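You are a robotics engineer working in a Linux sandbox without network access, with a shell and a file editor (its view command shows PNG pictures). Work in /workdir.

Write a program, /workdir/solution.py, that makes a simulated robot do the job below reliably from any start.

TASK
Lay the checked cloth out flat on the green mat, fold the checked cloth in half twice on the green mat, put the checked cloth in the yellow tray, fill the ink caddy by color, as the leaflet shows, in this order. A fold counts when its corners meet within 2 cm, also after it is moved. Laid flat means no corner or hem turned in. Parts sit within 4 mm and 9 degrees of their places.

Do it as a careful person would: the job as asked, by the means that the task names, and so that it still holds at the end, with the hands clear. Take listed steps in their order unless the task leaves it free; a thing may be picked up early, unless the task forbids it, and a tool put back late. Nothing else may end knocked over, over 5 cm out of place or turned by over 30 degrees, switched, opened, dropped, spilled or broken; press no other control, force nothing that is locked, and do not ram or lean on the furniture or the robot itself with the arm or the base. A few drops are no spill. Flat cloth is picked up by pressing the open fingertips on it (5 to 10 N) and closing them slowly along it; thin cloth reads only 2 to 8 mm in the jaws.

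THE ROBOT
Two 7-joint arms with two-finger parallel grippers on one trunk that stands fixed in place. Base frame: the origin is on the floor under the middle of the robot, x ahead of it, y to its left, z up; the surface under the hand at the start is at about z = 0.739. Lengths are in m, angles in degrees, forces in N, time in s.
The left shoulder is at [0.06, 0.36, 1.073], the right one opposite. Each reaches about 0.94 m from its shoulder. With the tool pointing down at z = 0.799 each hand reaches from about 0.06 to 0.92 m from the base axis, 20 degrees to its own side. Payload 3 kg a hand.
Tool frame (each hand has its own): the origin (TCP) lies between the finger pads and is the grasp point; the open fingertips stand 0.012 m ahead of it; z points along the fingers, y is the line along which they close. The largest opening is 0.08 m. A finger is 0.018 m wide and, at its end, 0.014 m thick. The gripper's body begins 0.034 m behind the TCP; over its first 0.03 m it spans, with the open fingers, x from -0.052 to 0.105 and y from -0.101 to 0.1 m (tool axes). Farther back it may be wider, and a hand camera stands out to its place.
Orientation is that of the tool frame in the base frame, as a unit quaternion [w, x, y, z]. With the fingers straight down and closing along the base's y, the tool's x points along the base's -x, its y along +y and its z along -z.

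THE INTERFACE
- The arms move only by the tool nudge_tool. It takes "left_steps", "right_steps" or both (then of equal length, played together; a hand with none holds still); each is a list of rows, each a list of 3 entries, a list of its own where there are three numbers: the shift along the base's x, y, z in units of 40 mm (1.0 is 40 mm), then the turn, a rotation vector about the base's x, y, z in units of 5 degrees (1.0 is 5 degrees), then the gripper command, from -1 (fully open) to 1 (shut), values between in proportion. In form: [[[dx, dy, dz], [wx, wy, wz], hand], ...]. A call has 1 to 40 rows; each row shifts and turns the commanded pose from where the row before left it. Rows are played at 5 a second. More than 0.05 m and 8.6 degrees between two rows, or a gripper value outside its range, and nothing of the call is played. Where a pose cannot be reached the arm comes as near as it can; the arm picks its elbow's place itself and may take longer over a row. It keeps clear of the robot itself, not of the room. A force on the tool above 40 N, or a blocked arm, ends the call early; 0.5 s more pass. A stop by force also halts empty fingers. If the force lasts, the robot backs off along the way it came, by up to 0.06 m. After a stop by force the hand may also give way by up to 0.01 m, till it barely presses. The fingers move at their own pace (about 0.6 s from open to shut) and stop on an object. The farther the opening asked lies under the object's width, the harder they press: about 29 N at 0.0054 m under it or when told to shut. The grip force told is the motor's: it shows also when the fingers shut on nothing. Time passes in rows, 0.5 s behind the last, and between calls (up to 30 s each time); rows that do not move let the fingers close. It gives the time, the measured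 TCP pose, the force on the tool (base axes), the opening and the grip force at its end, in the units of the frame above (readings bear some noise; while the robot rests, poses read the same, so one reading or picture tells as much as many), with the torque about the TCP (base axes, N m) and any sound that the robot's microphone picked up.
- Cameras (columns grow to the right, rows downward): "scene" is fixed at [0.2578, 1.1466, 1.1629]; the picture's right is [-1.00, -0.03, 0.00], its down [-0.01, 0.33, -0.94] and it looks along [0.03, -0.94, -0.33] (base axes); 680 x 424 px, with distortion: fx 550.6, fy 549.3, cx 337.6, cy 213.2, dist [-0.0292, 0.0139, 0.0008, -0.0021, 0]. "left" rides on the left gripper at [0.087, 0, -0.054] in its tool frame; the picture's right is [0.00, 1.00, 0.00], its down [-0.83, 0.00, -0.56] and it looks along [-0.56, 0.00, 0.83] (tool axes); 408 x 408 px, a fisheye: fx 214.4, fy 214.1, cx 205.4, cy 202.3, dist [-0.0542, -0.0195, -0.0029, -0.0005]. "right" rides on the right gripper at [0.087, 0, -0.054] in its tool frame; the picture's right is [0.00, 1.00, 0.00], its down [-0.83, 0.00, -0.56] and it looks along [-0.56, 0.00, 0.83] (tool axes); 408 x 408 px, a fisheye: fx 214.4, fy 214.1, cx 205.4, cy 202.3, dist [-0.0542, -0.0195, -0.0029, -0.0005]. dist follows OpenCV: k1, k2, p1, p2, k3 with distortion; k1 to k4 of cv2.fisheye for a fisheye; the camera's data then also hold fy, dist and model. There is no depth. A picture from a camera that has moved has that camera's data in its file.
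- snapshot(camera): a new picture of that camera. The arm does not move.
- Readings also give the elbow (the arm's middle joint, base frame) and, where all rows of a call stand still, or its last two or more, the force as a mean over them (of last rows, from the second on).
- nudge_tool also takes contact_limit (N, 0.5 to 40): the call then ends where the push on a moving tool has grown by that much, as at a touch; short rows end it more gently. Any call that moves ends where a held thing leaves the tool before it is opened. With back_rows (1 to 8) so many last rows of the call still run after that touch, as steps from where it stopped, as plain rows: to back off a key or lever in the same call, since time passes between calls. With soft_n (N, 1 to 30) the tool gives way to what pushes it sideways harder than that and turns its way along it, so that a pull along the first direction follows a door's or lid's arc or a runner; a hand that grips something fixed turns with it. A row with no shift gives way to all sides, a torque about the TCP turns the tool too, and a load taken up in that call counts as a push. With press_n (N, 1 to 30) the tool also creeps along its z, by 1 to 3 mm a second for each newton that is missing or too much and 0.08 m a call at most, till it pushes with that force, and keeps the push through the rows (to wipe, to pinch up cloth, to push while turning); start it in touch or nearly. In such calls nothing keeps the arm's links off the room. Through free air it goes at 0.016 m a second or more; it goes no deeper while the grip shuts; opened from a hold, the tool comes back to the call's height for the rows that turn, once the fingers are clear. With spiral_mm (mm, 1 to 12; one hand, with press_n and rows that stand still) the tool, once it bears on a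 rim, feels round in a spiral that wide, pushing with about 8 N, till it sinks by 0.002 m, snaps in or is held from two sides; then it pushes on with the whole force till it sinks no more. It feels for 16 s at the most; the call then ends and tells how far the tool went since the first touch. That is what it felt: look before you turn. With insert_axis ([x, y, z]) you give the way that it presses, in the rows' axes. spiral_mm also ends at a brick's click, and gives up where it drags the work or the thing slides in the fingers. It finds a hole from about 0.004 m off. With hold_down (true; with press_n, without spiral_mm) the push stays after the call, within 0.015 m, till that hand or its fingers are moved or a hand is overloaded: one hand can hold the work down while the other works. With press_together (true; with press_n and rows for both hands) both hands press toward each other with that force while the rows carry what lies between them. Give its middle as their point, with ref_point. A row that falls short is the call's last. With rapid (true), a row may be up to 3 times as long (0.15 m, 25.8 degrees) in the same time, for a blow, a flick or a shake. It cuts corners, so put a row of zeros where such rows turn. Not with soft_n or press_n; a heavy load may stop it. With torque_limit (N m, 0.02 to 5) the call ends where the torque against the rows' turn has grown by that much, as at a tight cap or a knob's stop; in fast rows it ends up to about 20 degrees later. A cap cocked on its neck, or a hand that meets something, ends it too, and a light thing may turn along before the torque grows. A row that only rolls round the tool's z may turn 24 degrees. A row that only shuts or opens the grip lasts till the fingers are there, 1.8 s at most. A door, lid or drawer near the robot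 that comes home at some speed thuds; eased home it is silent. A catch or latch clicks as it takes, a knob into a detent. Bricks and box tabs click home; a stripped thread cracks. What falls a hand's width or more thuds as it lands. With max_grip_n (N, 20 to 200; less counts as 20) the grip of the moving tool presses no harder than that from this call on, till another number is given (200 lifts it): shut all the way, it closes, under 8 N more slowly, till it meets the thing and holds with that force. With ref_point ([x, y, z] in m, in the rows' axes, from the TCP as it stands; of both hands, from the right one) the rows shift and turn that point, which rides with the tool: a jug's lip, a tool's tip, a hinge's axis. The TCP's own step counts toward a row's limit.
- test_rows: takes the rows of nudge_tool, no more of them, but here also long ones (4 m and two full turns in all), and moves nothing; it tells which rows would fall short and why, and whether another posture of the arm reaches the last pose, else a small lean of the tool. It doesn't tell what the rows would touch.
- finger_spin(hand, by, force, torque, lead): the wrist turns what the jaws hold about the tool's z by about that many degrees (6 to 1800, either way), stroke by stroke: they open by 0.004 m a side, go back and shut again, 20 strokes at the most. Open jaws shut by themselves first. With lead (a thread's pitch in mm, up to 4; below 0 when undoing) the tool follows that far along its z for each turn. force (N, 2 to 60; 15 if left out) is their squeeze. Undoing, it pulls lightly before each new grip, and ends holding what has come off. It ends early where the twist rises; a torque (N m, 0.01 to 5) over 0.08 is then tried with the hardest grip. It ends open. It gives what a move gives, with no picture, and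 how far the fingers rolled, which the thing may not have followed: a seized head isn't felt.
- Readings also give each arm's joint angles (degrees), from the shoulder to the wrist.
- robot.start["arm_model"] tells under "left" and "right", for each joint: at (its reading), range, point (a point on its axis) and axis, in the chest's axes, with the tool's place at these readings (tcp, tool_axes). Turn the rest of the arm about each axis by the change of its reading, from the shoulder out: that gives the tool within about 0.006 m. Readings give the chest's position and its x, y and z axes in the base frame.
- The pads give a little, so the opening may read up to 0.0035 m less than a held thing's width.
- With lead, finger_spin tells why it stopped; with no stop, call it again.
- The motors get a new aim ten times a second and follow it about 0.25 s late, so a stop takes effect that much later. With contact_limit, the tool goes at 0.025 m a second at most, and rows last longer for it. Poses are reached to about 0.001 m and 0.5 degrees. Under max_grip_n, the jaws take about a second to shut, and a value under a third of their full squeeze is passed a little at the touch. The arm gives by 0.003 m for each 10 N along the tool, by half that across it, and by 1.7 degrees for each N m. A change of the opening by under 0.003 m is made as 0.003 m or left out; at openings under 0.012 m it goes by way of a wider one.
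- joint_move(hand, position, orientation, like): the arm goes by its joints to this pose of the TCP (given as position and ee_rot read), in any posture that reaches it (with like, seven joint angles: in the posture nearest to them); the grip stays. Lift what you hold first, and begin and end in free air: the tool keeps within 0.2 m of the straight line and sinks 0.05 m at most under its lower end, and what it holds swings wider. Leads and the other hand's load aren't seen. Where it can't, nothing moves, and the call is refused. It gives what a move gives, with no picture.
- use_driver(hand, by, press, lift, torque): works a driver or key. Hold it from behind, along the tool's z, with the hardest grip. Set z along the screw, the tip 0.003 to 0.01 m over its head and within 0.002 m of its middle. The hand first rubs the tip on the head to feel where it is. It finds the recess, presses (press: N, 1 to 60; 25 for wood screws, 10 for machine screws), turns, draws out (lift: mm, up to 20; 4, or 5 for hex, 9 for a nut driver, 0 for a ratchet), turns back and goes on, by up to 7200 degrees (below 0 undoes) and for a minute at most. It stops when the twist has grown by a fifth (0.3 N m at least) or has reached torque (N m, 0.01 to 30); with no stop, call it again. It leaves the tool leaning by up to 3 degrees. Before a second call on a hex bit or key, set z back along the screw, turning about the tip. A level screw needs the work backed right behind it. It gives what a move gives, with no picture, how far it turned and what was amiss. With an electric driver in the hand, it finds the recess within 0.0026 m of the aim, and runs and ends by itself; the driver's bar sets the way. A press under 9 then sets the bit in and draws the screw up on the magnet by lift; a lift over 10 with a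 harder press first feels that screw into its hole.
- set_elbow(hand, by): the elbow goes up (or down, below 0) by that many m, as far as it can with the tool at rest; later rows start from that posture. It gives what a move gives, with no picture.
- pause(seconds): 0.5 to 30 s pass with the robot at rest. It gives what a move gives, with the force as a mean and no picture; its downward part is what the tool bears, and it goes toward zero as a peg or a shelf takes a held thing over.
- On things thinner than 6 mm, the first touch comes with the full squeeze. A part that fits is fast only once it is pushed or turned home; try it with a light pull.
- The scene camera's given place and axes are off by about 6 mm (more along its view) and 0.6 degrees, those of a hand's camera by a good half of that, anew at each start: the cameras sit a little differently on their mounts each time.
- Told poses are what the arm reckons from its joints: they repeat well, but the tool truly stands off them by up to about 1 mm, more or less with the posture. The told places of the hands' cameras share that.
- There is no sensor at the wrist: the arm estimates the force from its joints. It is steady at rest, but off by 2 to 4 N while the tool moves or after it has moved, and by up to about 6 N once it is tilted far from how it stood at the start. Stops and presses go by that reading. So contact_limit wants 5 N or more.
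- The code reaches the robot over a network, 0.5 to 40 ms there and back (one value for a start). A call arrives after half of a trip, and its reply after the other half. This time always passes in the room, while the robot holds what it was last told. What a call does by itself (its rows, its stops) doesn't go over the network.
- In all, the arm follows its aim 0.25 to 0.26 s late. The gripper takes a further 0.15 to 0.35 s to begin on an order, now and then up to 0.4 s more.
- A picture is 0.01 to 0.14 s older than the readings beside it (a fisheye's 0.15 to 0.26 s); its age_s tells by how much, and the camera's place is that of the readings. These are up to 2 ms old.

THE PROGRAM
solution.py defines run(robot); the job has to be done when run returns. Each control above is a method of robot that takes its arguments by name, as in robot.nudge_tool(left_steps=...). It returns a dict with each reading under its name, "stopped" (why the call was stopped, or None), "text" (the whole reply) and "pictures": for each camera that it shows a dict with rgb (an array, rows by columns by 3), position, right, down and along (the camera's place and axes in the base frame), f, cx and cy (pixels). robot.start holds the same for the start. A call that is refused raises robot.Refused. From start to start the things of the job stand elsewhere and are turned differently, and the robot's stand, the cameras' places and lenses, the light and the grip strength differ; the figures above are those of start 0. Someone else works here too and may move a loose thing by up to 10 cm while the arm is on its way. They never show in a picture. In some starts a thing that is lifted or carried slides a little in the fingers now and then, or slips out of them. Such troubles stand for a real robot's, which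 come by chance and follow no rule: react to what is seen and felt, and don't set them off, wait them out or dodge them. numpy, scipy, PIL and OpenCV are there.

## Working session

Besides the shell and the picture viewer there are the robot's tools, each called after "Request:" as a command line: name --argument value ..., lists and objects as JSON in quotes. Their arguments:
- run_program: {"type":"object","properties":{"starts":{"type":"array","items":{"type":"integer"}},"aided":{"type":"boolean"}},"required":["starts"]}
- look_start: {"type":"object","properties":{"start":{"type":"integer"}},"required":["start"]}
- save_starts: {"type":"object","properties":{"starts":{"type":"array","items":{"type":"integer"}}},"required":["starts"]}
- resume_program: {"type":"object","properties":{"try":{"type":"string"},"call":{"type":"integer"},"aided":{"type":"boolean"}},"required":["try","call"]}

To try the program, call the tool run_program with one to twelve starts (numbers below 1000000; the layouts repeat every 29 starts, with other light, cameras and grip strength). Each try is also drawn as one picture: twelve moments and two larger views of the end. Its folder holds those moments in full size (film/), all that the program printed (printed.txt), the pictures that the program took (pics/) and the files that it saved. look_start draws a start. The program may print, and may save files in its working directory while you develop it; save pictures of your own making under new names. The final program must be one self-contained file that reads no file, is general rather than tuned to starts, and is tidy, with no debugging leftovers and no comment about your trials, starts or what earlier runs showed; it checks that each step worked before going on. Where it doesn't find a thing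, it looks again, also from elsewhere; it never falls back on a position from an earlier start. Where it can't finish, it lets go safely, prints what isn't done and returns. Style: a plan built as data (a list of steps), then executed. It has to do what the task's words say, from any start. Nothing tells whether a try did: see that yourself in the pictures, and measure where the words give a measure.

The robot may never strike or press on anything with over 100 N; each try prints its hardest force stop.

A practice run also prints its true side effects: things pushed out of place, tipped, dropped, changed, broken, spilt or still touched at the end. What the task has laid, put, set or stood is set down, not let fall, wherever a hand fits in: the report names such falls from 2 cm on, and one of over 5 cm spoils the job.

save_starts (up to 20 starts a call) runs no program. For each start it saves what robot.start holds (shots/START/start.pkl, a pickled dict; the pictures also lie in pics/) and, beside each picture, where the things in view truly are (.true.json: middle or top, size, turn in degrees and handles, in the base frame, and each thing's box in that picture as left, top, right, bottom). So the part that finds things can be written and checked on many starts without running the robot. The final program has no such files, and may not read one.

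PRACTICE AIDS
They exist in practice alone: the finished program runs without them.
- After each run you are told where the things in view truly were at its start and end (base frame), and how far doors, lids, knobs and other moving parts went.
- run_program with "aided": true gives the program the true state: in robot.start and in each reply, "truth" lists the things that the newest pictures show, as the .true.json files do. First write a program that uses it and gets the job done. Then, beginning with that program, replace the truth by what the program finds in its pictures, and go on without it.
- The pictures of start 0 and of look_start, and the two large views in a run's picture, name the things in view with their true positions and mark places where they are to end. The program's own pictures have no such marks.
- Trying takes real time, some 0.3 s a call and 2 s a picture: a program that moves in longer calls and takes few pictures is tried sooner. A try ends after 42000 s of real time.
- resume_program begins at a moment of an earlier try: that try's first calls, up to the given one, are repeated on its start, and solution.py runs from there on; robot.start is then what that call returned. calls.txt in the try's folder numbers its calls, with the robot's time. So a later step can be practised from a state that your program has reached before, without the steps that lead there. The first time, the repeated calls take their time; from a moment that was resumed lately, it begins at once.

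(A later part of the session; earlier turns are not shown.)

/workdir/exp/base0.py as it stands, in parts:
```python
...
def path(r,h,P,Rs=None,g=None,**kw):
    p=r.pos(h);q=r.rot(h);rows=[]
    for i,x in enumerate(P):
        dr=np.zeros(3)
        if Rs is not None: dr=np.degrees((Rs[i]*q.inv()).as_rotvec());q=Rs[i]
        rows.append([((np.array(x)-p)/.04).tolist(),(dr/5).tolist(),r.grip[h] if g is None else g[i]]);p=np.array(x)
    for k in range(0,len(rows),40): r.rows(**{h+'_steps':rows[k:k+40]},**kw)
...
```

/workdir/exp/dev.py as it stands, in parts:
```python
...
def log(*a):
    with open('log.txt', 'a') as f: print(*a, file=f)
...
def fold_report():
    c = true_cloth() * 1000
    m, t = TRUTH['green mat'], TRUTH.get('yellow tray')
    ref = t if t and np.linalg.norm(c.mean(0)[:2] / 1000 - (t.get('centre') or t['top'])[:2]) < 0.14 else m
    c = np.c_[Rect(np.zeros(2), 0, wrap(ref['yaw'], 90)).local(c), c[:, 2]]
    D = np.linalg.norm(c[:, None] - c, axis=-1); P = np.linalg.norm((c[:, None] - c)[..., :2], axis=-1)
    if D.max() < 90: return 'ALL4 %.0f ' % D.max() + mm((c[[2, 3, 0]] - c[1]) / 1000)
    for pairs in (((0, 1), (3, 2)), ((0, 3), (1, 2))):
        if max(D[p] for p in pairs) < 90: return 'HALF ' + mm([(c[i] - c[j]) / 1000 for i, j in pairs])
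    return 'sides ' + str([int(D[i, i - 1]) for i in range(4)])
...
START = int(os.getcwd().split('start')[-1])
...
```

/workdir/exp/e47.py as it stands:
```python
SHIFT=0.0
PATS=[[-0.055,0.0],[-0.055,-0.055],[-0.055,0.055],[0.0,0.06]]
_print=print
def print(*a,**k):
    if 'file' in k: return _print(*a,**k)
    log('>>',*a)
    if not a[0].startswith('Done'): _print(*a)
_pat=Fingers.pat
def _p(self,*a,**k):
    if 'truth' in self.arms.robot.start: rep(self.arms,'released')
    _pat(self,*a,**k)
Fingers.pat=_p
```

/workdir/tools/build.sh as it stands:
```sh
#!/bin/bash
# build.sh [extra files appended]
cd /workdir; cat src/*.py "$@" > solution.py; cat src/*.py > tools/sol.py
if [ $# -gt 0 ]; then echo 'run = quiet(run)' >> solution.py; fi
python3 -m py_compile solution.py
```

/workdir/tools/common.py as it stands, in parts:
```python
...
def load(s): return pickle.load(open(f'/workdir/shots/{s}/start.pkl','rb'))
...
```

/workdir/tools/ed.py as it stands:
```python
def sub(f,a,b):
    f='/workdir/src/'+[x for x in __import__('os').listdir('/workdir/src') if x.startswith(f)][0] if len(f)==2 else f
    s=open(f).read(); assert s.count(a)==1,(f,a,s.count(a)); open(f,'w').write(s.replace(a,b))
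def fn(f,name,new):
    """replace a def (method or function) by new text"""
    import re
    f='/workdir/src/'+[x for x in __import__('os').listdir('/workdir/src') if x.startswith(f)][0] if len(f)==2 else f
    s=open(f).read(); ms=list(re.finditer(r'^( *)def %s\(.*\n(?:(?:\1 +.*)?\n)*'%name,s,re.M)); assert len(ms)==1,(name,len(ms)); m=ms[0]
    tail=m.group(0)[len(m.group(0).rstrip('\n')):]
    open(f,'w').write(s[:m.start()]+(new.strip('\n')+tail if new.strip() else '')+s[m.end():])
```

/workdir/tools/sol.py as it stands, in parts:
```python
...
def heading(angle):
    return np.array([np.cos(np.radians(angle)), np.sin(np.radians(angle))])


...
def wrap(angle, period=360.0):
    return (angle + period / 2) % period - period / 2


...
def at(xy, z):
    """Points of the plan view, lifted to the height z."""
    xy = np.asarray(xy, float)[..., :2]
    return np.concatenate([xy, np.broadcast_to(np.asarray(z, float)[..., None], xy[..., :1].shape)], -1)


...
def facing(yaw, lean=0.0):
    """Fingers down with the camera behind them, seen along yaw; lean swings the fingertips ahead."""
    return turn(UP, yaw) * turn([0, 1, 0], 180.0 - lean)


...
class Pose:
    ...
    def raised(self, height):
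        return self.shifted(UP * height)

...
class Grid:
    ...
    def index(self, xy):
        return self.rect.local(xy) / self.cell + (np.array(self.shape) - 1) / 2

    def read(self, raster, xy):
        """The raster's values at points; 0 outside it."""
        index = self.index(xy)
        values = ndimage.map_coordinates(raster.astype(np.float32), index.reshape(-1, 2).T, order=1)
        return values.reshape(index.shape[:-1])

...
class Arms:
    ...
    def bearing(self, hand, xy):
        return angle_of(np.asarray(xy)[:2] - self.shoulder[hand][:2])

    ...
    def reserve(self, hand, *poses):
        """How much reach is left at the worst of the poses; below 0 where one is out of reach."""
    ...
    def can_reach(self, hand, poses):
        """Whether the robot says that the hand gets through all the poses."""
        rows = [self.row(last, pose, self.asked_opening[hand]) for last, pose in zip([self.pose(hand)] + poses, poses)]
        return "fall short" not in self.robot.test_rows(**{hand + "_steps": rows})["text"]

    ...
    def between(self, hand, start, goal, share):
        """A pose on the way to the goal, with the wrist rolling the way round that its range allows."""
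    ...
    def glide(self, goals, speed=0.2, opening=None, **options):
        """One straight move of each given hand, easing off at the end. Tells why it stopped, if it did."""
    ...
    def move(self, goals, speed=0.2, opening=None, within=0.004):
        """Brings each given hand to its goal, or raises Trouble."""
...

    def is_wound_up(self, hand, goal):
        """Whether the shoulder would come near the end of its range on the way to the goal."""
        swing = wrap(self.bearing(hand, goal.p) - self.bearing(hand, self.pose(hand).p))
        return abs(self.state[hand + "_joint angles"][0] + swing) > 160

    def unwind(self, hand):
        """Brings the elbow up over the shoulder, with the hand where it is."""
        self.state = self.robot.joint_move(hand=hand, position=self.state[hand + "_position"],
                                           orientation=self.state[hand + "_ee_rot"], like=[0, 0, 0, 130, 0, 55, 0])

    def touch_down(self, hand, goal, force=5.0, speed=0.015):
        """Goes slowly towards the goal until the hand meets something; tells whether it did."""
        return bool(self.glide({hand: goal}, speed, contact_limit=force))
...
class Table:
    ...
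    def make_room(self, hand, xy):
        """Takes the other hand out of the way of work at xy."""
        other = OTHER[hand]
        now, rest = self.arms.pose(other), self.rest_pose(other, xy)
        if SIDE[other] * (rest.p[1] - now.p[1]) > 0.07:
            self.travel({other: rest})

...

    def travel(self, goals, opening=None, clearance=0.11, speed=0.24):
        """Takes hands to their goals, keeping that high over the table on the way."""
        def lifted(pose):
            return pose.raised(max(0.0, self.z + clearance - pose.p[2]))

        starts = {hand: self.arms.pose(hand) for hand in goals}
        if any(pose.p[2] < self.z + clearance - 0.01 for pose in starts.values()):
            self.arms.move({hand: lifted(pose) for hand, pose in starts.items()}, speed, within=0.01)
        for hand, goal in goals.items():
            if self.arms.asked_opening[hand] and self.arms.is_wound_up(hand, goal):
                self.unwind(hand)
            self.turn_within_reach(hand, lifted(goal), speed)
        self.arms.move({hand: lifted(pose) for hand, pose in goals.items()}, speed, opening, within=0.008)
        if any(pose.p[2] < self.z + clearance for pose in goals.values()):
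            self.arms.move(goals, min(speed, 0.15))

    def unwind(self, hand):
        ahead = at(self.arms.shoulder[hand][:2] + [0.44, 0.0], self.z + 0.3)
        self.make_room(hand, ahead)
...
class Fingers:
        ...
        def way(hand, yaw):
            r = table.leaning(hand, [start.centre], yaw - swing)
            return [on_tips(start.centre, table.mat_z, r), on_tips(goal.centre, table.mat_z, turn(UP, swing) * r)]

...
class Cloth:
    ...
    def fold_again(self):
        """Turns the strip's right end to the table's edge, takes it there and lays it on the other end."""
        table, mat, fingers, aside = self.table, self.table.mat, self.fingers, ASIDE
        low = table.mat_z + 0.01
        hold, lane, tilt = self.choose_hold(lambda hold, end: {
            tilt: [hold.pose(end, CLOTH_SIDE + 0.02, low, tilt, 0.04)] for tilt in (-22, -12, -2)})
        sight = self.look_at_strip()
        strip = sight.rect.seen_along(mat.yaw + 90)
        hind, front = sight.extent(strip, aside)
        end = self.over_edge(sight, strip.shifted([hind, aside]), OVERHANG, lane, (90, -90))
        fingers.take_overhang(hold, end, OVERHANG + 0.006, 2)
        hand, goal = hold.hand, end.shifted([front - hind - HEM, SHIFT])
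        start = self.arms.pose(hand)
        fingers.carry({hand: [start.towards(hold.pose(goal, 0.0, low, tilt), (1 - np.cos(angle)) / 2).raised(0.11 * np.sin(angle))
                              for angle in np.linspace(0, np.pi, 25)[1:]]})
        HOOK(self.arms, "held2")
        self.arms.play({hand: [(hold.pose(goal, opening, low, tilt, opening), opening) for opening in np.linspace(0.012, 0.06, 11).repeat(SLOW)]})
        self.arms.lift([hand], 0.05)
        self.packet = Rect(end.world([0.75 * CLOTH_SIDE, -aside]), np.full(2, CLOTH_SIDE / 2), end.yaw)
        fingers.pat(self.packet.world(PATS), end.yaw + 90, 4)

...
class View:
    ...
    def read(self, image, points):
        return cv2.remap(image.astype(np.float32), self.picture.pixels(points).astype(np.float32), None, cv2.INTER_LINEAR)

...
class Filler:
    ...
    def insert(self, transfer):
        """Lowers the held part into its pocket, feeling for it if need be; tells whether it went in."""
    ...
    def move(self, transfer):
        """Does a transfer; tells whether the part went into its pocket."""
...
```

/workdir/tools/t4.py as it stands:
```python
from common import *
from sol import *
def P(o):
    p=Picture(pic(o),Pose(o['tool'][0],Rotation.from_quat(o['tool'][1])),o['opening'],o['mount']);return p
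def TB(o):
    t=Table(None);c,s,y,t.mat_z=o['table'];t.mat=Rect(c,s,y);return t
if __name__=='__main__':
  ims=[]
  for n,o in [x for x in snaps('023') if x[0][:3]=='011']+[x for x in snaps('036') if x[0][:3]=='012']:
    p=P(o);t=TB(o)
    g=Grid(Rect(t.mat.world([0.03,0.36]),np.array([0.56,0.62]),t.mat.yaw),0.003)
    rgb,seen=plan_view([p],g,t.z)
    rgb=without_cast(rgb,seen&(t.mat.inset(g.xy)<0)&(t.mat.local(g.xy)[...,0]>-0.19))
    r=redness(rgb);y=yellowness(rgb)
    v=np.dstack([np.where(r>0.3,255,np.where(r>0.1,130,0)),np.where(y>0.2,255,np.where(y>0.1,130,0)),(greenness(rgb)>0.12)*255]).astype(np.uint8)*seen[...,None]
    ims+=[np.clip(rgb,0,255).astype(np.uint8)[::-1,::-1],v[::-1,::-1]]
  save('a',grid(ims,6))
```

```bash
cd /workdir; cat > tools/fs.sh <<'E'
#!/bin/bash
cd /workdir; for d in runs/$1*; do echo "== ${d#runs/} $(grep '^V' $d/log.txt)"; grep -E "pat HALF|held|released ALL4|pat ALL4|let_go|>> Tr" $d/log.txt | head -${2:-8} | sed -E 's/^[0-9]+ c[0-9]+ #[0-9]+ //; s/ALL4 //; s/ 0\.[0-9]+$//' | cut -c1-90; done
E
chmod +x tools/fs.sh; tools/fs.sh 100
```

```text
== 100_start0 V (4, 0, -25, 1)
let_go HALF [[8,2,-2],[-5,-4,-1]] top 19
pat HALF [[11,2,-2],[0,-3,-2]] top 13
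held2 36 [[2,0,-1],[15,4,-28],[18,-8,-30]] top 31
released 12 [[1,2,-2],[2,9,-7],[5,-2,-9]] top 29
pat 14 [[2,3,-2],[4,11,-7],[7,-1,-9]] top 22
held3 19 [[2,-5,-8],[8,-10,-14],[6,-7,-17]] top 59
released 16 [[6,1,-2],[15,-4,-4],[9,-1,-11]] top 27
pat 16 [[6,0,-2],[14,-5,-5],[8,-1,-11]] top 27
== 100_start1 V (4, 0, -5, 1)
let_go HALF [[8,5,-2],[-4,-5,-1]] top 16
pat HALF [[8,5,-2],[-3,-5,-1]] top 11
held2 38 [[3,-1,-1],[9,-7,-30],[13,-16,-32]] top 37
released 50 [[4,1,5],[-12,-9,-38],[-8,-18,-40]] top 79
pat HALF [[4,-8,-2],[-19,10,-1]] top 31
== 100_start10 V (4, 0, -5, 2)
let_go HALF [[7,4,-2],[-3,-3,-1]] top 18
pat HALF [[10,2,-2],[-1,-3,-1]] top 13
held2 37 [[3,-1,-1],[11,0,-31],[13,-10,-33]] top 37
released 12 [[4,3,-1],[4,5,-6],[7,-5,-8]] top 28
pat 13 [[5,4,-2],[7,8,-7],[9,-3,-9]] top 29
held3 14 [[4,-5,-4],[9,-7,-9],[3,-7,-3]] top 50
released 14 [[6,-3,-2],[11,-6,-7],[1,-9,-9]] top 27
pat 13 [[5,-4,-1],[10,-6,-6],[0,-9,-8]] top 27
== 100_start12 V (0, 4, -25, 1)
let_go HALF [[8,-5,-2],[-19,45,1]] top 26
pat HALF [[9,-5,-2],[-17,49,0]] top 22
== 100_start13 V (4, 4, -5, 2)
>> Trouble: the cloth slipped from the fingers
let_go HALF [[8,6,-3],[-2,-5,-1]] top 17
pat HALF [[9,6,-3],[0,-5,-2]] top 12
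held2 42 [[15,3,-12],[5,-3,-35],[12,-12,-38]] top 39
released 20 [[5,4,-4],[-15,-2,-5],[-8,-10,-7]] top 22
pat 19 [[7,6,-5],[-11,2,-5],[-4,-6,-7]] top 16
held3 21 [[3,-12,-3],[-4,4,-15],[-8,4,-11]] top 51
released 20 [[8,-12,-6],[7,5,-6],[-3,4,-8]] top 30
== 100_start17 V (4, 0, -25, 2)
let_go HALF [[7,4,-2],[-3,-3,-1]] top 17
pat HALF [[8,6,-2],[0,-2,-2]] top 12
held2 55 [[5,-4,-3],[23,-10,-40],[30,-19,-42]] top 43
released 17 [[6,5,-2],[-8,0,-7],[-2,-8,-9]] top 25
pat 16 [[8,7,-2],[-5,3,-6],[0,-5,-8]] top 20
held3 16 [[3,-13,-3],[-2,-1,-12],[-5,-1,-10]] top 50
released 16 [[3,-10,-1],[4,5,-8],[-2,0,-10]] top 33
pat 15 [[2,-10,-4],[3,6,-5],[-3,0,-7]] top 31
== 100_start2 V (0, 4, -25, 2)
let_go HALF [[7,3,-1],[-1,-1,-1]] top 17
pat HALF [[8,3,-1],[-2,-1,-1]] top 14
held2 74 [[12,-6,3],[58,-8,-36],[62,-17,-37]] top 44
released 19 [[2,0,-1],[-17,1,-4],[-13,-8,-5]] top 26
pat 19 [[3,1,-1],[-16,2,-4],[-13,-7,-5]] top 18
held3 23 [[1,-3,-1],[-3,10,-17],[-7,13,-16]] top 51
released 18 [[2,-3,-1],[6,14,-4],[2,11,-5]] top 29
pat 18 [[2,-3,-1],[7,14,-4],[3,11,-5]] top 28
== 100_start21 V (0, 4, -5, 2)
let_go HALF [[6,3,-2],[-1,-2,-1]] top 20
pat HALF [[8,3,-2],[1,-1,-2]] top 14
held2 46 [[10,3,0],[20,-3,-37],[23,-10,-39]] top 50
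released 15 [[8,5,-2],[-5,3,-6],[-2,-5,-8]] top 27
pat 18 [[13,12,-2],[1,9,-6],[4,2,-8]] top 28
held3 19 [[10,-16,-2],[6,-7,-11],[2,-6,-8]] top 50
released 17 [[11,-13,1],[11,-5,-6],[6,-8,-8]] top 30
pat 16 [[9,-13,-1],[10,-4,-5],[6,-8,-7]] top 30
== 100_start24 V (4, 4, -25, 2)
let_go HALF [[7,8,-2],[-4,-3,0]] top 17
pat HALF [[8,9,-2],[-2,-3,-1]] top 13
held2 48 [[18,0,-9],[17,-4,-37],[25,-12,-39]] top 41
released 14 [[7,6,-3],[-7,6,-6],[1,-3,-7]] top 24
pat 15 [[8,7,-3],[-7,8,-5],[0,-1,-7]] top 18
held3 17 [[4,-11,-2],[2,-1,-15],[1,-4,-10]] top 51
released 21 [[10,-18,-2],[15,-1,-4],[12,-10,-5]] top 31
pat 20 [[8,-17,-3],[13,0,-4],[15,-12,-6]] top 28
== 100_start3 V (4, 4, -5, 1)
let_go HALF [[9,2,-2],[-3,-2,-1]] top 17
pat HALF [[9,2,-2],[-2,-3,-1]] top 12
held2 43 [[15,1,-10],[8,-6,-37],[11,-15,-39]] top 41
released 21 [[5,3,-2],[-13,-2,-4],[-11,-10,-6]] top 21
pat 19 [[6,5,-1],[-9,2,-4],[-7,-7,-6]] top 17
held3 24 [[0,-9,-3],[-4,3,-15],[-9,8,-16]] top 54
released 17 [[5,-7,-3],[6,7,-6],[0,9,-7]] top 27
pat 17 [[5,-8,-3],[5,7,-6],[-2,8,-7]] top 27
== 100_start7 V (4, 4, -25, 1)
let_go HALF [[4,7,-2],[12,8,0]] top 28
pat HALF [[4,8,-2],[11,9,0]] top 15
held2 56 [[0,13,11],[21,-5,-29],[30,-10,-31]] top 43
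released 25 [[16,17,-2],[1,0,-11],[9,-4,-13]] top 27
pat 25 [[16,19,-3],[0,3,-11],[9,-1,-13]] top 19
held3 27 [[20,-18,-5],[4,-3,-9],[4,-8,-3]] top 47
released 23 [[18,-13,3],[6,1,-9],[1,-11,-11]] top 23
pat 22 [[17,-14,0],[5,1,-7],[0,-9,-9]] top 24
== 100_start8 V (0, 4, -5, 1)
let_go HALF [[4,12,-2],[12,8,-1]] top 24
pat HALF [[4,12,-2],[12,9,-1]] top 13
held2 31 [[10,12,5],[-1,0,-19],[11,-5,-21]] top 34
released 25 [[13,14,-2],[-9,3,-5],[3,-2,-7]] top 26
pat 25 [[15,12,-1],[-8,4,-5],[4,-2,-7]] top 21
held3 26 [[14,-15,-3],[1,5,-12],[2,-1,-6]] top 47
>> Trouble: a hand cannot reach its goal
>> Trouble: a hand cannot reach its goal
```

```bash
cd /workdir && grep -n -A3 "held2" runs/100_start1/log.txt | cut -c1-120; ls runs/100_start1 | grep -E "snap0(3[3-8])"; grep -n -B2 -A6 held3 runs/100_start8/log.txt | cut -c1-200; cat tools/sn.py tools/z1.py
```

```text
26:201 c125 #35 held2 ALL4 38 [[3,-1,-1],[9,-7,-30],[13,-16,-32]] top 37
27-205 c128 #36 released ALL4 50 [[4,1,5],[-12,-9,-38],[-8,-18,-40]] top 79
28-223 c134 #37 pat HALF [[4,-8,-2],[-19,10,-1]] top 31 0.36
29-   sight [38] at [47,-75] size [138,232] yaw 13.2 area 0.32 gaps [1,58,11,24]
snap033_s_take_overhang.pkl
snap034_r_fold_again._t.pkl
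snap035_s_held2.pkl
snap036_s_released.pkl
snap037_s_pat.pkl
snap038_l_is_quartered.look.pkl
36-290 c170 #44 take_overhang 4.0 ALL4 26 [[-1,-20,-3],[5,4,-11],[2,-1,-6]] top 41 0.26
37-   tilt 30
38:307 c179 #47 held3 ALL4 26 [[14,-15,-3],[1,5,-12],[2,-1,-6]] top 47
39-   !! 312.4 travel.move.glide left hand out of reach, approached as far as the arm can: row 2 (row 2: joint 6, 7 at its end (1 is at the sho
40-   !! 313.1 travel.move.glide left hand out of reach, approached as far as the arm can: row 1 (row 1: joint 6, 7 at its end (1 is at the sho
41-   !! 313.9 travel.move.glide left hand out of reach, approached as far as the arm can: row 1 (row 1: joint 6, 7 at its end (1 is at the sho
42->> Trouble: a hand cannot reach its goal
43-   !! 314.6 travel.move.glide left hand out of reach, approached as far as the arm can: row 1 (row 1: joint 6, 7 at its end (1 is at the sho
44-   !! 315.3 travel.move.glide left hand out of reach, approached as far as the arm can: row 1 (row 1: joint 6, 7 at its end (1 is at the sho
import sys
from common import *
# usage: sn.py [-s size] [-c cols] run[,n,n-m..] ...
args=sys.argv[1:];size=300;cols=4
while args[0].startswith('-'):
    if args[0]=='-s': size=int(args[1])
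    if args[0]=='-c': cols=int(args[1])
    args=args[2:]
ims=[]
for run in args:
  run,*sel=run.split(',')
  S=set()
  for s in sel:
    a,*b=s.split('-');S|=set(range(int(a),int(b[0] if b else a)+1))
  for n,o in snaps(run):
    if S and int(n.split('_')[0]) not in S: continue
    im=pic(o)['rgb']
    if im.shape[1]>500:
        c=o.get('focus')
        if c is None: im=im[80:340,130:390]
        else:
            u,v=project(pic(o),c).astype(int);r=o.get('zoom',110);u=np.clip(u,r,680-r);v=np.clip(v,r,424-r);im=im[v-r:v+r,u-r:u+r]
    else: im=im[::-1,::-1]
    ims.append(lab(cv2.resize(im,(size,size),interpolation=cv2.INTER_AREA if im.shape[0]>size else cv2.INTER_CUBIC),n[:size//10]))
save('a',grid(ims,cols))
import sys
from common import *
from t4 import *
import sol
# z1.py run,n ... : plan view around cloth with true corners
ims=[];size=float(sys.argv[1]);cell=size/560
for a in sys.argv[2:]:
    run,*sel=a.split(',')
    for n,o in snaps(run):
        if n.split('_')[0].lstrip('0') not in sel: continue
        p=P(o);t=TB(o)
        tr=[x for x in o.get('truth') or [] if x['name']=='checked cloth']
        g=sol.Grid(sol.Rect(p.eye[:2],np.array([size,size]),t.mat.yaw),cell)
        rgb,_=sol.plan_view([p],g,t.mat_z+0.003);im=np.ascontiguousarray(rgb.astype(np.uint8))
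        if tr:
            for k,c in enumerate(tr[0]['own_corners']):
                i=g.index(p.on_level(p.pixels(np.array([c])),t.mat_z+0.003)[0]);cv2.circle(im,(int(i[1]),int(i[0])),2,[(0,0,255),(255,0,255),(0,255,255),(0,0,0)][k],-1)
        ims.append(lab(np.ascontiguousarray(im[::-1,::-1]),run+' '+n[:20]))
save('a',grid(ims,3))
```

```bash
cd /workdir/tools && python3 sn.py -s 420 -c 3 100_start1,35,36,37 100_start10,35,36,37; cd ..; ls runs/100_start10 | grep -E "held2|released"; grep -E "^(29[0-9]|30[0-9]|31[0-3])\." runs/100_start8/moves.txt | sed -E 's/array//g' | cut -c1-260
```

```text
snap025_s_released.pkl
snap035_s_held2.pkl
snap036_s_released.pkl
snap049_s_released.pkl
291.1 464 stow.draw.move.glide {} ('left', 5, ([0.2841, 0.0313, 0.8276]), ([0.2833, 0.0315, 0.8263]), '0.6', 0.004, 42.4, [0.9, -1.0, 1.0], [58.9, 8.2, 3.7, 153.6, -91.8, 35.7, 61.1]) []
292.8 471 stow.draw.move.glide {} ('left', 6, ([0.3141, 0.0326, 0.8976]), ([0.3141, 0.0323, 0.8977]), '0.3', 0.004, 42.0, [-0.2, -0.2, 0.4], [56.2, -4.2, 2.3, 155.9, -81.2, 34.7, 43.3]) []
294.9 480 stow.draw.move.glide {} ('left', 8, ([0.384 , 0.0355, 0.9776]), ([0.3849, 0.0355, 0.978 ]), '0.3', 0.004, 42.0, [-1.0, -1.2, 0.3], [52.1, -11.7, -2.6, 151.9, -70.6, 33.2, 21.2]) []
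301.2 509 stow.draw.move.glide {} ('left', 29, ([0.7029, 0.4516, 0.9826]), ([0.7021, 0.4533, 0.9829]), '0.3', 0.004, 42.2, [-0.7, -2.0, 1.4], [20.5, 16.9, -31.8, 122.9, -53.1, 11.7, -11.3]) []
303.0 516 stow.draw.move.glide {} ('left', 6, ([0.7029, 0.4516, 0.9226]), ([0.7025, 0.4508, 0.923 ]), '0.3', 0.004, 41.4, [0.0, -1.1, 4.2], [23.8, 26.0, -36.7, 121.1, -60.4, 4.8, 0.3]) []
307.1 534 execute.attempt.stow.carry {} ('left', 18, ([0.5927, 0.3694, 0.7717]), ([0.5942, 0.3696, 0.7728]), '0.8', 0.0043, 42.3, [2.8, 2.4, 9.3], [44.9, 54.5, -55.6, 113.6, -109.2, -27.1, 73.6]) []
308.8 545 run.execute.attempt.stow {} ('left', 6, ([0.5864, 0.3647, 0.7888]), ([0.5846, 0.3642, 0.7876]), '0.7', 0.0364, 0.1, [1.1, 0.6, 0.3], [43.0, 50.6, -53.3, 112.8, -117.9, -28.5, 78.9]) []
310.1 549 stow.lift.move.glide {} ('left', 4, ([0.5846, 0.3642, 0.8376]), ([0.5849, 0.3644, 0.8368]), '0.2', 0.0364, 0.0, [-1.0, -0.4, -0.2], [46.3, 46.8, -57.6, 111.7, -126.8, -32.5, 86.4]) []
311.0 549 look_from.travel.move.glide {} ('left', 1, ([0.5849, 0.3644, 0.8536]), ([0.5856, 0.3641, 0.8539]), '0.1', 0.0364, 0.1, [-0.4, 0.0, -0.2], [45.4, 43.7, -55.8, 110.3, -134.5, -32.5, 92.7]) []
312.4 550 look_from.travel.move.glide {} ('left', 11, ([0.7068, 0.4081, 0.8536]), ([0.5936, 0.3681, 0.8529]), '57.1', 0.0799, 0.0, [-1.0, -0.6, 0.8], [34.1, 40.5, -39.4, 102.5, -159.2, -32.6, 119.2]) ['left hand out of reach, approached as far as the arm can: 
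313.1 551 look_from.travel.move.glide {} ('left', 10, ([0.7068, 0.4081, 0.8536]), ([0.5936, 0.3681, 0.8528]), '57.1', 0.0799, 0.1, [-1.0, -0.5, 0.9], [34.1, 40.5, -39.4, 102.5, -159.2, -32.6, 119.1]) ['left hand out of reach, approached as far as the arm can: 
313.9 551 look_from.travel.move.glide {} ('left', 10, ([0.7068, 0.4081, 0.8536]), ([0.5941, 0.3692, 0.8523]), '56.7', 0.0799, 0.0, [-1.1, -0.5, 0.8], [34.1, 40.8, -39.6, 102.3, -159.0, -32.8, 119.4]) ['left hand out of reach, approached as far as the arm can: 
```

View /workdir/v/a.png

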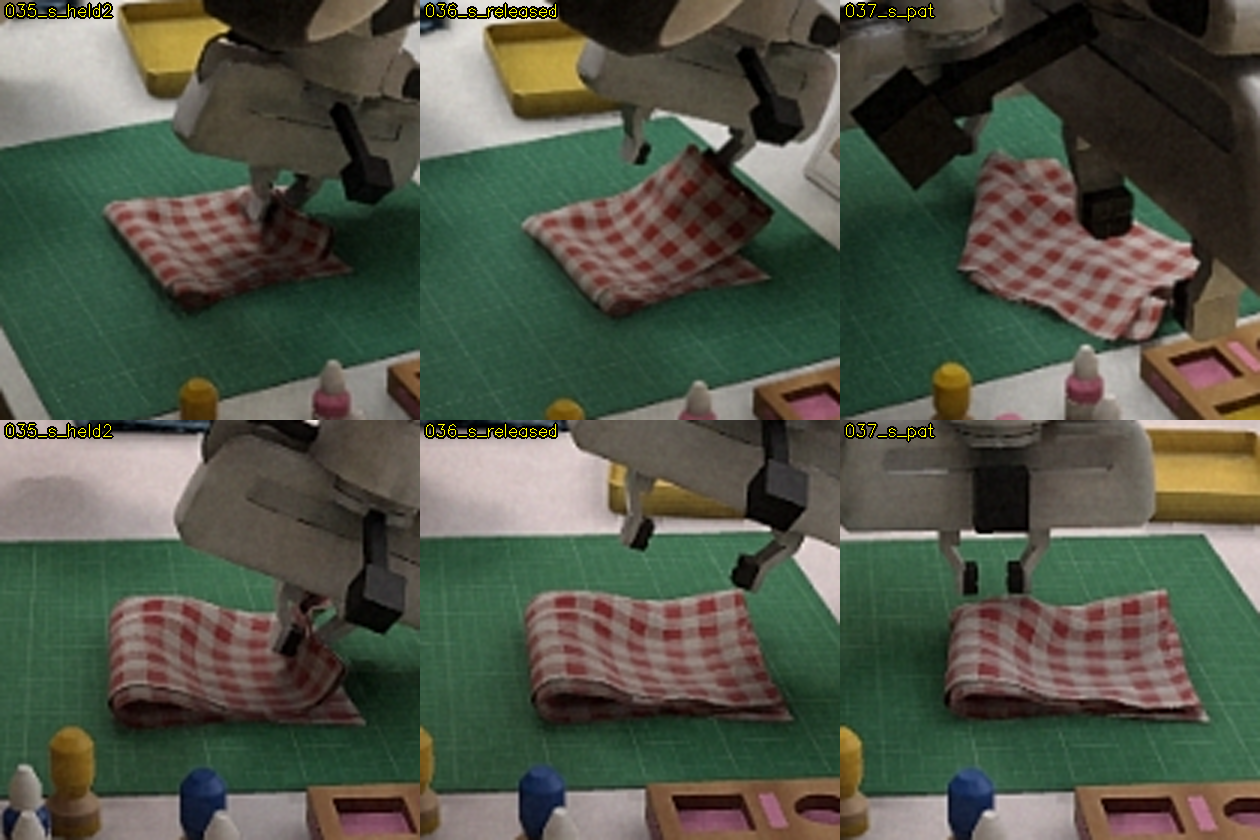

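```bash
cd /workdir; grep -E "^(19[2-9]|20[0-6])\." runs/100_start1/moves.txt | sed -E 's/array//g' | cut -c1-220; python3 - <<'E'
import pickle,numpy as np,glob
for r,ns in (('100_start1',(33,35,36)),('100_start10',(33,35,36))):
  for n in ns:
    o=pickle.load(open(glob.glob(f'runs/{r}/snap{n:03d}*')[0],'rb'))
    t=[x for x in o['truth'] if x['name']=='checked cloth'][0];print(n,t['own_corners'],t['centre'])
print(t.keys())
E
cd tools; python3 sn.py -s 420 -c 3 100_start1,34 100_start10,34 100_start3,36 100_start13,41,42 100_start21,36
```

```text
192.7 293 _w.take_overhang.move.glide {} ('right', 2, ([0.323 , 0.1138, 0.7753]), ([0.3226, 0.114 , 0.7754]), '0.2', 0.08, 0.1, [-0.3, 2.8, -0.4], [41.4, 32.3, 21.4, 126.3, -85.6, 35.1, 42.3]) []
195.4 302 fold_again._t._w.take_overhang {} ('right', 11, ([0.2884, 0.1114, 0.7553]), ([0.2887, 0.1113, 0.755 ]), '0.5', 0.0029, 11.0, [1.1, 3.1, 0.9], [44.5, 34.3, 21.8, 127.3, -87.7, 37.2, 47.9]) []
200.8 324 execute.attempt.fold_again.carry {} ('right', 24, ([0.5317, 0.1284, 0.7561]), ([0.5326, 0.1288, 0.7592]), '0.6', 0.0029, 10.5, [-0.5, -1.4, 10.0], [17.8, 65.3, 36.1, 73.0, -21.0, 67.5, -42.4]) []
203.5 334 run.execute.attempt.fold_again {} ('right', 11, ([0.5638, 0.1306, 0.7673]), ([0.5636, 0.1302, 0.7647]), '0.2', 0.0601, 0.0, [-1.1, -1.4, 2.9], [20.7, 69.8, 34.9, 61.1, -20.6, 74.5, -45.0]) []
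204.8 338 fold_again.lift.move.glide {} ('right', 4, ([0.5636, 0.1302, 0.8147]), ([0.5634, 0.13  , 0.8142]), '0.2', 0.0603, 0.2, [0.2, 0.7, -0.6], [19.4, 64.5, 36.1, 63.7, -19.2, 77.2, -44.3]) []
205.5 341 make_room.travel.move.glide {} ('right', 1, ([0.5634, 0.13  , 0.842 ]), ([0.5633, 0.1302, 0.842 ]), '0.2', 0.0603, 0.0, [-1.1, 0.3, 1.6], [18.9, 61.9, 36.7, 64.3, -18.4, 79.1, -44.0]) []
33 [[0.574, 0.058, 0.736], [0.274, 0.047, 0.751], [0.276, 0.045, 0.752], [0.569, 0.066, 0.738]] [0.416, 0.124, 0.739]
35 [[0.568, 0.057, 0.736], [0.554, 0.072, 0.768], [0.557, 0.071, 0.767], [0.563, 0.065, 0.738]] [0.492, 0.129, 0.741]
36 [[0.611, 0.061, 0.736], [0.618, 0.079, 0.776], [0.622, 0.08, 0.781], [0.607, 0.069, 0.738]] [0.539, 0.133, 0.749]
33 [[0.589, 0.024, 0.751], [0.291, 0.008, 0.771], [0.29, 0.008, 0.774], [0.586, 0.033, 0.753]] [0.429, 0.089, 0.755]
35 [[0.581, 0.023, 0.751], [0.567, 0.032, 0.784], [0.57, 0.031, 0.783], [0.578, 0.033, 0.753]] [0.502, 0.095, 0.759]
36 [[0.632, 0.026, 0.751], [0.625, 0.031, 0.759], [0.629, 0.034, 0.758], [0.629, 0.036, 0.753]] [0.552, 0.099, 0.757]
dict_keys(['name', 'centre', 'corners', 'top_z', 'own_corners', 'lies_open'])
```

View /workdir/v/a.png

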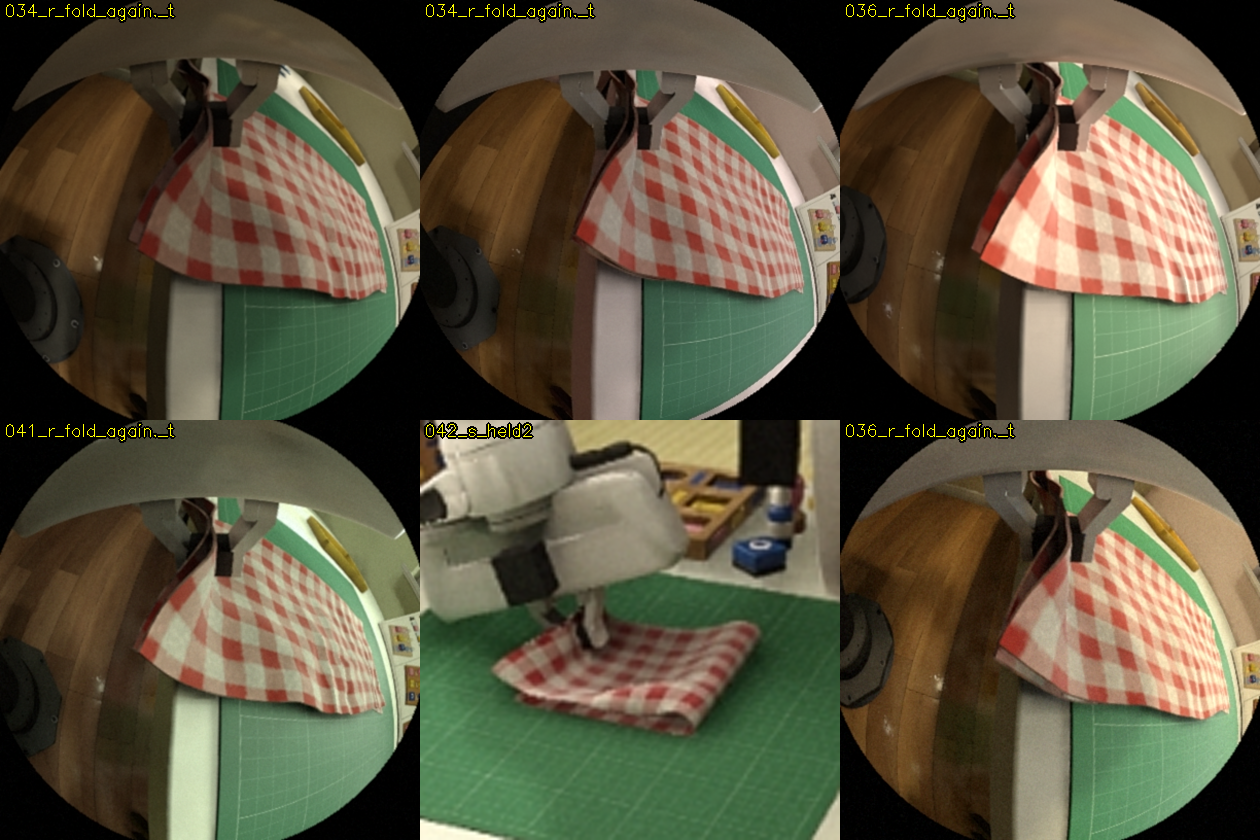

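```bash
cd /workdir; python3 - <<'E'
import pickle,numpy as np,glob,re
o=pickle.load(open('shots/0/start.pkl','rb'))
for h in ('left','right'): print([j['range'] for j in o['arm_model'][h]['joints']] if 'joints' in o['arm_model'][h] else o['arm_model'][h])
for d in sorted(glob.glob('runs/100_*')+glob.glob('runs/093_*')):
    J={'left':[],'right':[]}
    for l in open(d+'/moves.txt'):
        for m in re.finditer(r"\('(left|right)'.*?\], \[([-\d., ]+)\]\)",l):
            v=[float(x) for x in m.group(2).split(',')]
            if len(v)==7: J[m.group(1)].append(v+[float(l.split()[0])])
    s=d[5:]
    for h in J:
        a=np.array(J[h]); s+=f"  {h[0]} j6min {a[:,5].min():.0f}@{a[a[:,5].argmin(),7]:.0f} j5 {a[:,4].min():.0f},{a[:,4].max():.0f} j7 {a[:,6].min():.0f},{a[:,6].max():.0f} j1 {abs(a[:,0]).max():.0f}"
    print(s, re.findall(r'hold (\w+ \S+ \S+ \S+ \S+)',open(d+'/log.txt').read())[:2])
E
```

```text
{'at': [2.67, -38.19, 0.37, 156.86, 0.3, 61.26, 2.99], 'range': [[-164.0, 164.0], [-99.0, 99.0], [-164.0, 164.0], [6.0, 174.0], [-164.0, 164.0], [-33.0, 179.0], [-209.0, 119.0]], 'point': [[0.06, 0.36, 0.0], [0.06, 0.36, 0.0], [-0.1352, 0.3691, 0.2484], [-0.0704, 0.3656, 0.2994], [0.3056, 0.3465, 0.1875], [0.3056, 0.3465, 0.1875], [0.3936, 0.3421, 0.0806]], 'axis': [[0.0, 0.0, -1.0], [0.0467, 0.9989, 0.0], [0.6176, -0.0288, -0.786], [0.0517, 0.9987, 0.004], [-0.8763, 0.0435, 0.4798], [0.0492, 0.9988, -0.0006], [-0.0012, 0.0006, 1.0]], 'slides': [False, False, False, False, False, False, False], 'tcp': [0.3937, 0.3421, -0.0194], 'tool_axes': [[-1.0, -0.0029, -0.0012], [-0.0029, 1.0, -0.0006], [0.0012, -0.0006, -1.0]]}
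{'at': [15.11, 21.05, 4.38, 102.72, -1.91, 56.24, 20.3], 'range': [[-164.0, 164.0], [-99.0, 99.0], [-164.0, 164.0], [6.0, 174.0], [-164.0, 164.0], [-33.0, 179.0], [-209.0, 119.0]], 'point': [[0.06, -0.36, 0.0], [0.06, -0.36, 0.0], [0.1696, -0.3304, 0.2949], [0.242, -0.3043, 0.2654], [0.5856, -0.1805, 0.121], [0.5856, -0.1805, 0.121], [0.6683, -0.15, 0.0141]], 'axis': [[0.0, 0.0, 1.0], [-0.2607, 0.9654, 0.0], [0.3467, 0.0936, 0.9333], [-0.3287, 0.944, 0.0274], [0.7806, 0.2879, -0.5548], [-0.3463, 0.9381, -0.0003], [0.0012, 0.0001, -1.0]], 'slides': [False, False, False, False, False, False, False], 'tcp': [0.6685, -0.15, -0.0859], 'tool_axes': [[-1.0, 0.0008, -0.0012], [0.0008, 1.0, 0.0001], [0.0012, 0.0001, -1.0]]}
093_start1  l j6min -1@288 j5 -111,22 j7 -104,70 j1 45  r j6min 6@532 j5 -89,25 j7 -115,110 j1 86 ['right 90 0 -0.03 -22', 'left -90 0 -0.09 20']
093_start10  l j6min 2@290 j5 -105,42 j7 -112,66 j1 47  r j6min 5@482 j5 -93,39 j7 -148,120 j1 48 ['right 90 0 -0.06 -22', 'left -90 0 -0.09 20']
093_start13  l j6min 12@159 j5 -113,11 j7 -79,88 j1 34  r j6min 2@516 j5 -96,25 j7 -118,70 j1 56 ['right 90 0 -0.03 -22', 'left -90 0 0.00 20']
093_start21  l j6min 16@146 j5 -80,12 j7 -76,42 j1 58  r j6min -32@205 j5 -59,30 j7 -143,79 j1 85 ['right 90 0 -0.06 -2', 'left -90 0 0.00 20']
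093_start3  l j6min 14@100 j5 -96,32 j7 -99,43 j1 40  r j6min 3@210 j5 -125,45 j7 -132,71 j1 51 ['right 90 0 -0.06 -12', 'left -90 0 0.00 20']
093_start8  l j6min 1@311 j5 -102,17 j7 -88,69 j1 60  r j6min 10@137 j5 -98,32 j7 -125,58 j1 76 ['right 90 0 0.00 -22', 'left -90 0 0.00 20']
100_start0  l j6min 11@275 j5 -99,12 j7 -110,64 j1 147  r j6min 8@137 j5 -78,29 j7 -118,64 j1 40 ['right 90 0 0.00 -22', 'left -90 0 -0.09 20']
100_start1  l j6min 2@133 j5 -36,21 j7 -103,41 j1 44  r j6min 16@133 j5 -91,26 j7 -69,57 j1 45 ['right 90 0 -0.03 -22']
100_start10  l j6min 5@303 j5 -106,13 j7 -89,86 j1 139  r j6min 18@136 j5 -95,22 j7 -69,51 j1 40 ['right 90 0 -0.06 -22', 'left -90 0 -0.09 20']
100_start12  l j6min 6@128 j5 -39,16 j7 -98,43 j1 35  r j6min 13@128 j5 -39,12 j7 -70,43 j1 40 []
100_start13  l j6min 13@189 j5 -116,12 j7 -79,51 j1 36  r j6min 10@189 j5 -102,16 j7 -84,67 j1 39 ['right 90 0 -0.03 -22', 'left -90 0 0.00 20']
100_start17  l j6min 3@309 j5 -116,21 j7 -118,67 j1 34  r j6min 18@157 j5 -37,6 j7 -72,43 j1 38 ['left -90 0 -0.09 -22', 'left -90 0 -0.09 20']
100_start2  l j6min -4@275 j5 -104,57 j7 -71,97 j1 157  r j6min 17@139 j5 -35,15 j7 -88,42 j1 58 ['left -90 0 0.03 -12', 'left -90 0 0.00 20']
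100_start21  l j6min 16@153 j5 -80,11 j7 -76,42 j1 57  r j6min -30@214 j5 -56,9 j7 -139,43 j1 88 ['right 90 0 -0.03 -2', 'left -90 0 0.00 20']
100_start24  l j6min 5@156 j5 -124,15 j7 -102,71 j1 32  r j6min 18@156 j5 -37,6 j7 -72,43 j1 37 ['left -90 0 -0.06 -22', 'left -90 0 -0.06 20']
100_start3  l j6min 14@99 j5 -98,32 j7 -100,43 j1 40  r j6min 3@207 j5 -126,15 j7 -132,73 j1 51 ['right 90 0 -0.06 -12', 'left -90 0 0.00 20']
100_start7  l j6min 9@298 j5 -104,6 j7 -81,47 j1 52  r j6min -18@216 j5 -39,18 j7 -138,43 j1 81 ['right 90 0 -0.09 -2', 'left -90 0 0.00 20']
100_start8  l j6min -33@316 j5 -159,17 j7 -88,120 j1 61  r j6min 10@134 j5 -98,12 j7 -125,58 j1 52 ['right 90 0 0.00 -22', 'left -90 0 0.00 20']
```

```bash
cd /workdir && python3 - <<'E'
import sys; sys.path.insert(0,'tools')
from ed import *
fn('30','unwind','''
    def unwind(self, hand, pose):
        """Brings the hand to the pose by the arm's joints, with the elbow up over the shoulder."""
        self.state = self.robot.joint_move(hand=hand, position=pose.p.tolist(), like=[0, 0, 0, 130, 0, 55, 0],
                                           orientation=np.roll(pose.r.as_quat(), 1).tolist())
''')
fn('40','travel','''
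    def travel(self, goals, opening=None, clearance=0.11, speed=0.24):
        """Takes hands to their goals, keeping that high over the table on the way."""
        def lifted(pose):
            return pose.raised(max(0.0, self.z + clearance - pose.p[2]))

        arms = self.arms
        if any(arms.pose(hand).p[2] < self.z + clearance - 0.01 for hand in goals):
            arms.move({hand: lifted(arms.pose(hand)) for hand in goals}, speed, within=0.01)
        for hand, goal in goals.items():
            if arms.asked_opening[hand] and arms.is_wound_up(hand, self.way_to(hand, lifted(goal))):
                self.unwind(hand)
            for pose in self.way_to(hand, lifted(goal))[:-1]:
                arms.move({hand: pose}, speed, within=0.02)
        arms.move({hand: lifted(pose) for hand, pose in goals.items()}, speed, opening, within=0.008)
        if any(pose.p[2] < self.z + clearance for pose in goals.values()):
            arms.move(goals, min(speed, 0.15))
''')
fn('40','unwind','''
    def unwind(self, hand):
        ahead = Pose(at(self.arms.shoulder[hand][:2] + [0.44, 0.0], self.z + 0.3), facing(0))
        self.make_room(hand, ahead.p)
        self.arms.glide({hand: Pose(ahead.p, self.arms.pose(hand).r)})
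        self.arms.unwind(hand, ahead)
''')
fn('40','turn_within_reach','''
    def way_to(self, hand, goal):
        """The poses that lead to the goal. Where the straight way leaves the arm's reach, the hand turns at an easy distance."""
        arms, start = self.arms, self.arms.pose(hand)
        if arms.reserve(hand, *(arms.between(hand, start, goal, share) for share in np.linspace(0.1, 0.9, 9))) >= 0:
            return [goal]
        easy = arms.shoulder[hand][:2] + 0.55 * heading(arms.bearing(hand, (start.p + goal.p) / 2))
        return [Pose(at(easy, max(start.p[2], goal.p[2])), r) for r in (start.r, goal.r)] + [goal]
''')
fn('30','is_wound_up','''
    def is_wound_up(self, hand, way):
        """Whether a joint would come near the end of its range on the way."""
        start, angles = self.pose(hand), self.state[hand + "_joint angles"]
        if abs(angles[0] + wrap(self.bearing(hand, way[-1].p) - self.bearing(hand, start.p))) > 160:
            return True
        return angles[5] < 5 and not self.can_reach(hand, [
            self.between(hand, last, pose, share) for last, pose in zip([start] + way, way) for share in (0.33, 0.67, 1.0)])
''')
sub('60','''for tilt in (-22, -12, -2)})''','''for tilt in TILTS})''')
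sub('60','''low = table.mat_z + 0.01
''','''low = table.mat_z + LOW
''')
E
cat > exp/e52.py <<'E'
V='ABC'[[1,3,8,10,13,21,0,7,12,17,24,2].index(START)%3]
log('V',V)
BIAS={'left':0,'right':0.0015};ASIDE=-0.005;SLOW=2
TILTS,LOW={'A':((-0.1,),0.011),'B':((-0.1,),0.016),'C':((-22,-12,-2),0.018)}[V]
HOOK=rep
_mp=make_plan
def make_plan(r):
    p=_mp(r)[:5]
    for s in p: s.attempts=min(s.attempts,2)
    return p
E
grep -n "^def fold_report" -A8 exp/dev.py | head -3; sed -i "s|return 'ALL4 %.0f ' % D.max() + mm((c\[\[2, 3, 0\]\] - c\[1\]) / 1000)|return 'ALL4 %.0f ' % D.max() + mm((c[[2, 3, 0]] - c[1]) / 1000) + ' x%.0f' % c[0, 0]|" exp/dev.py
tools/build.sh exp/dev.py exp/devc.py exp/e47.py exp/e52.py
```

```text
62:def fold_report():
63-    c = true_cloth() * 1000
64-    m, t = TRUTH['green mat'], TRUTH.get('yellow tray')
```

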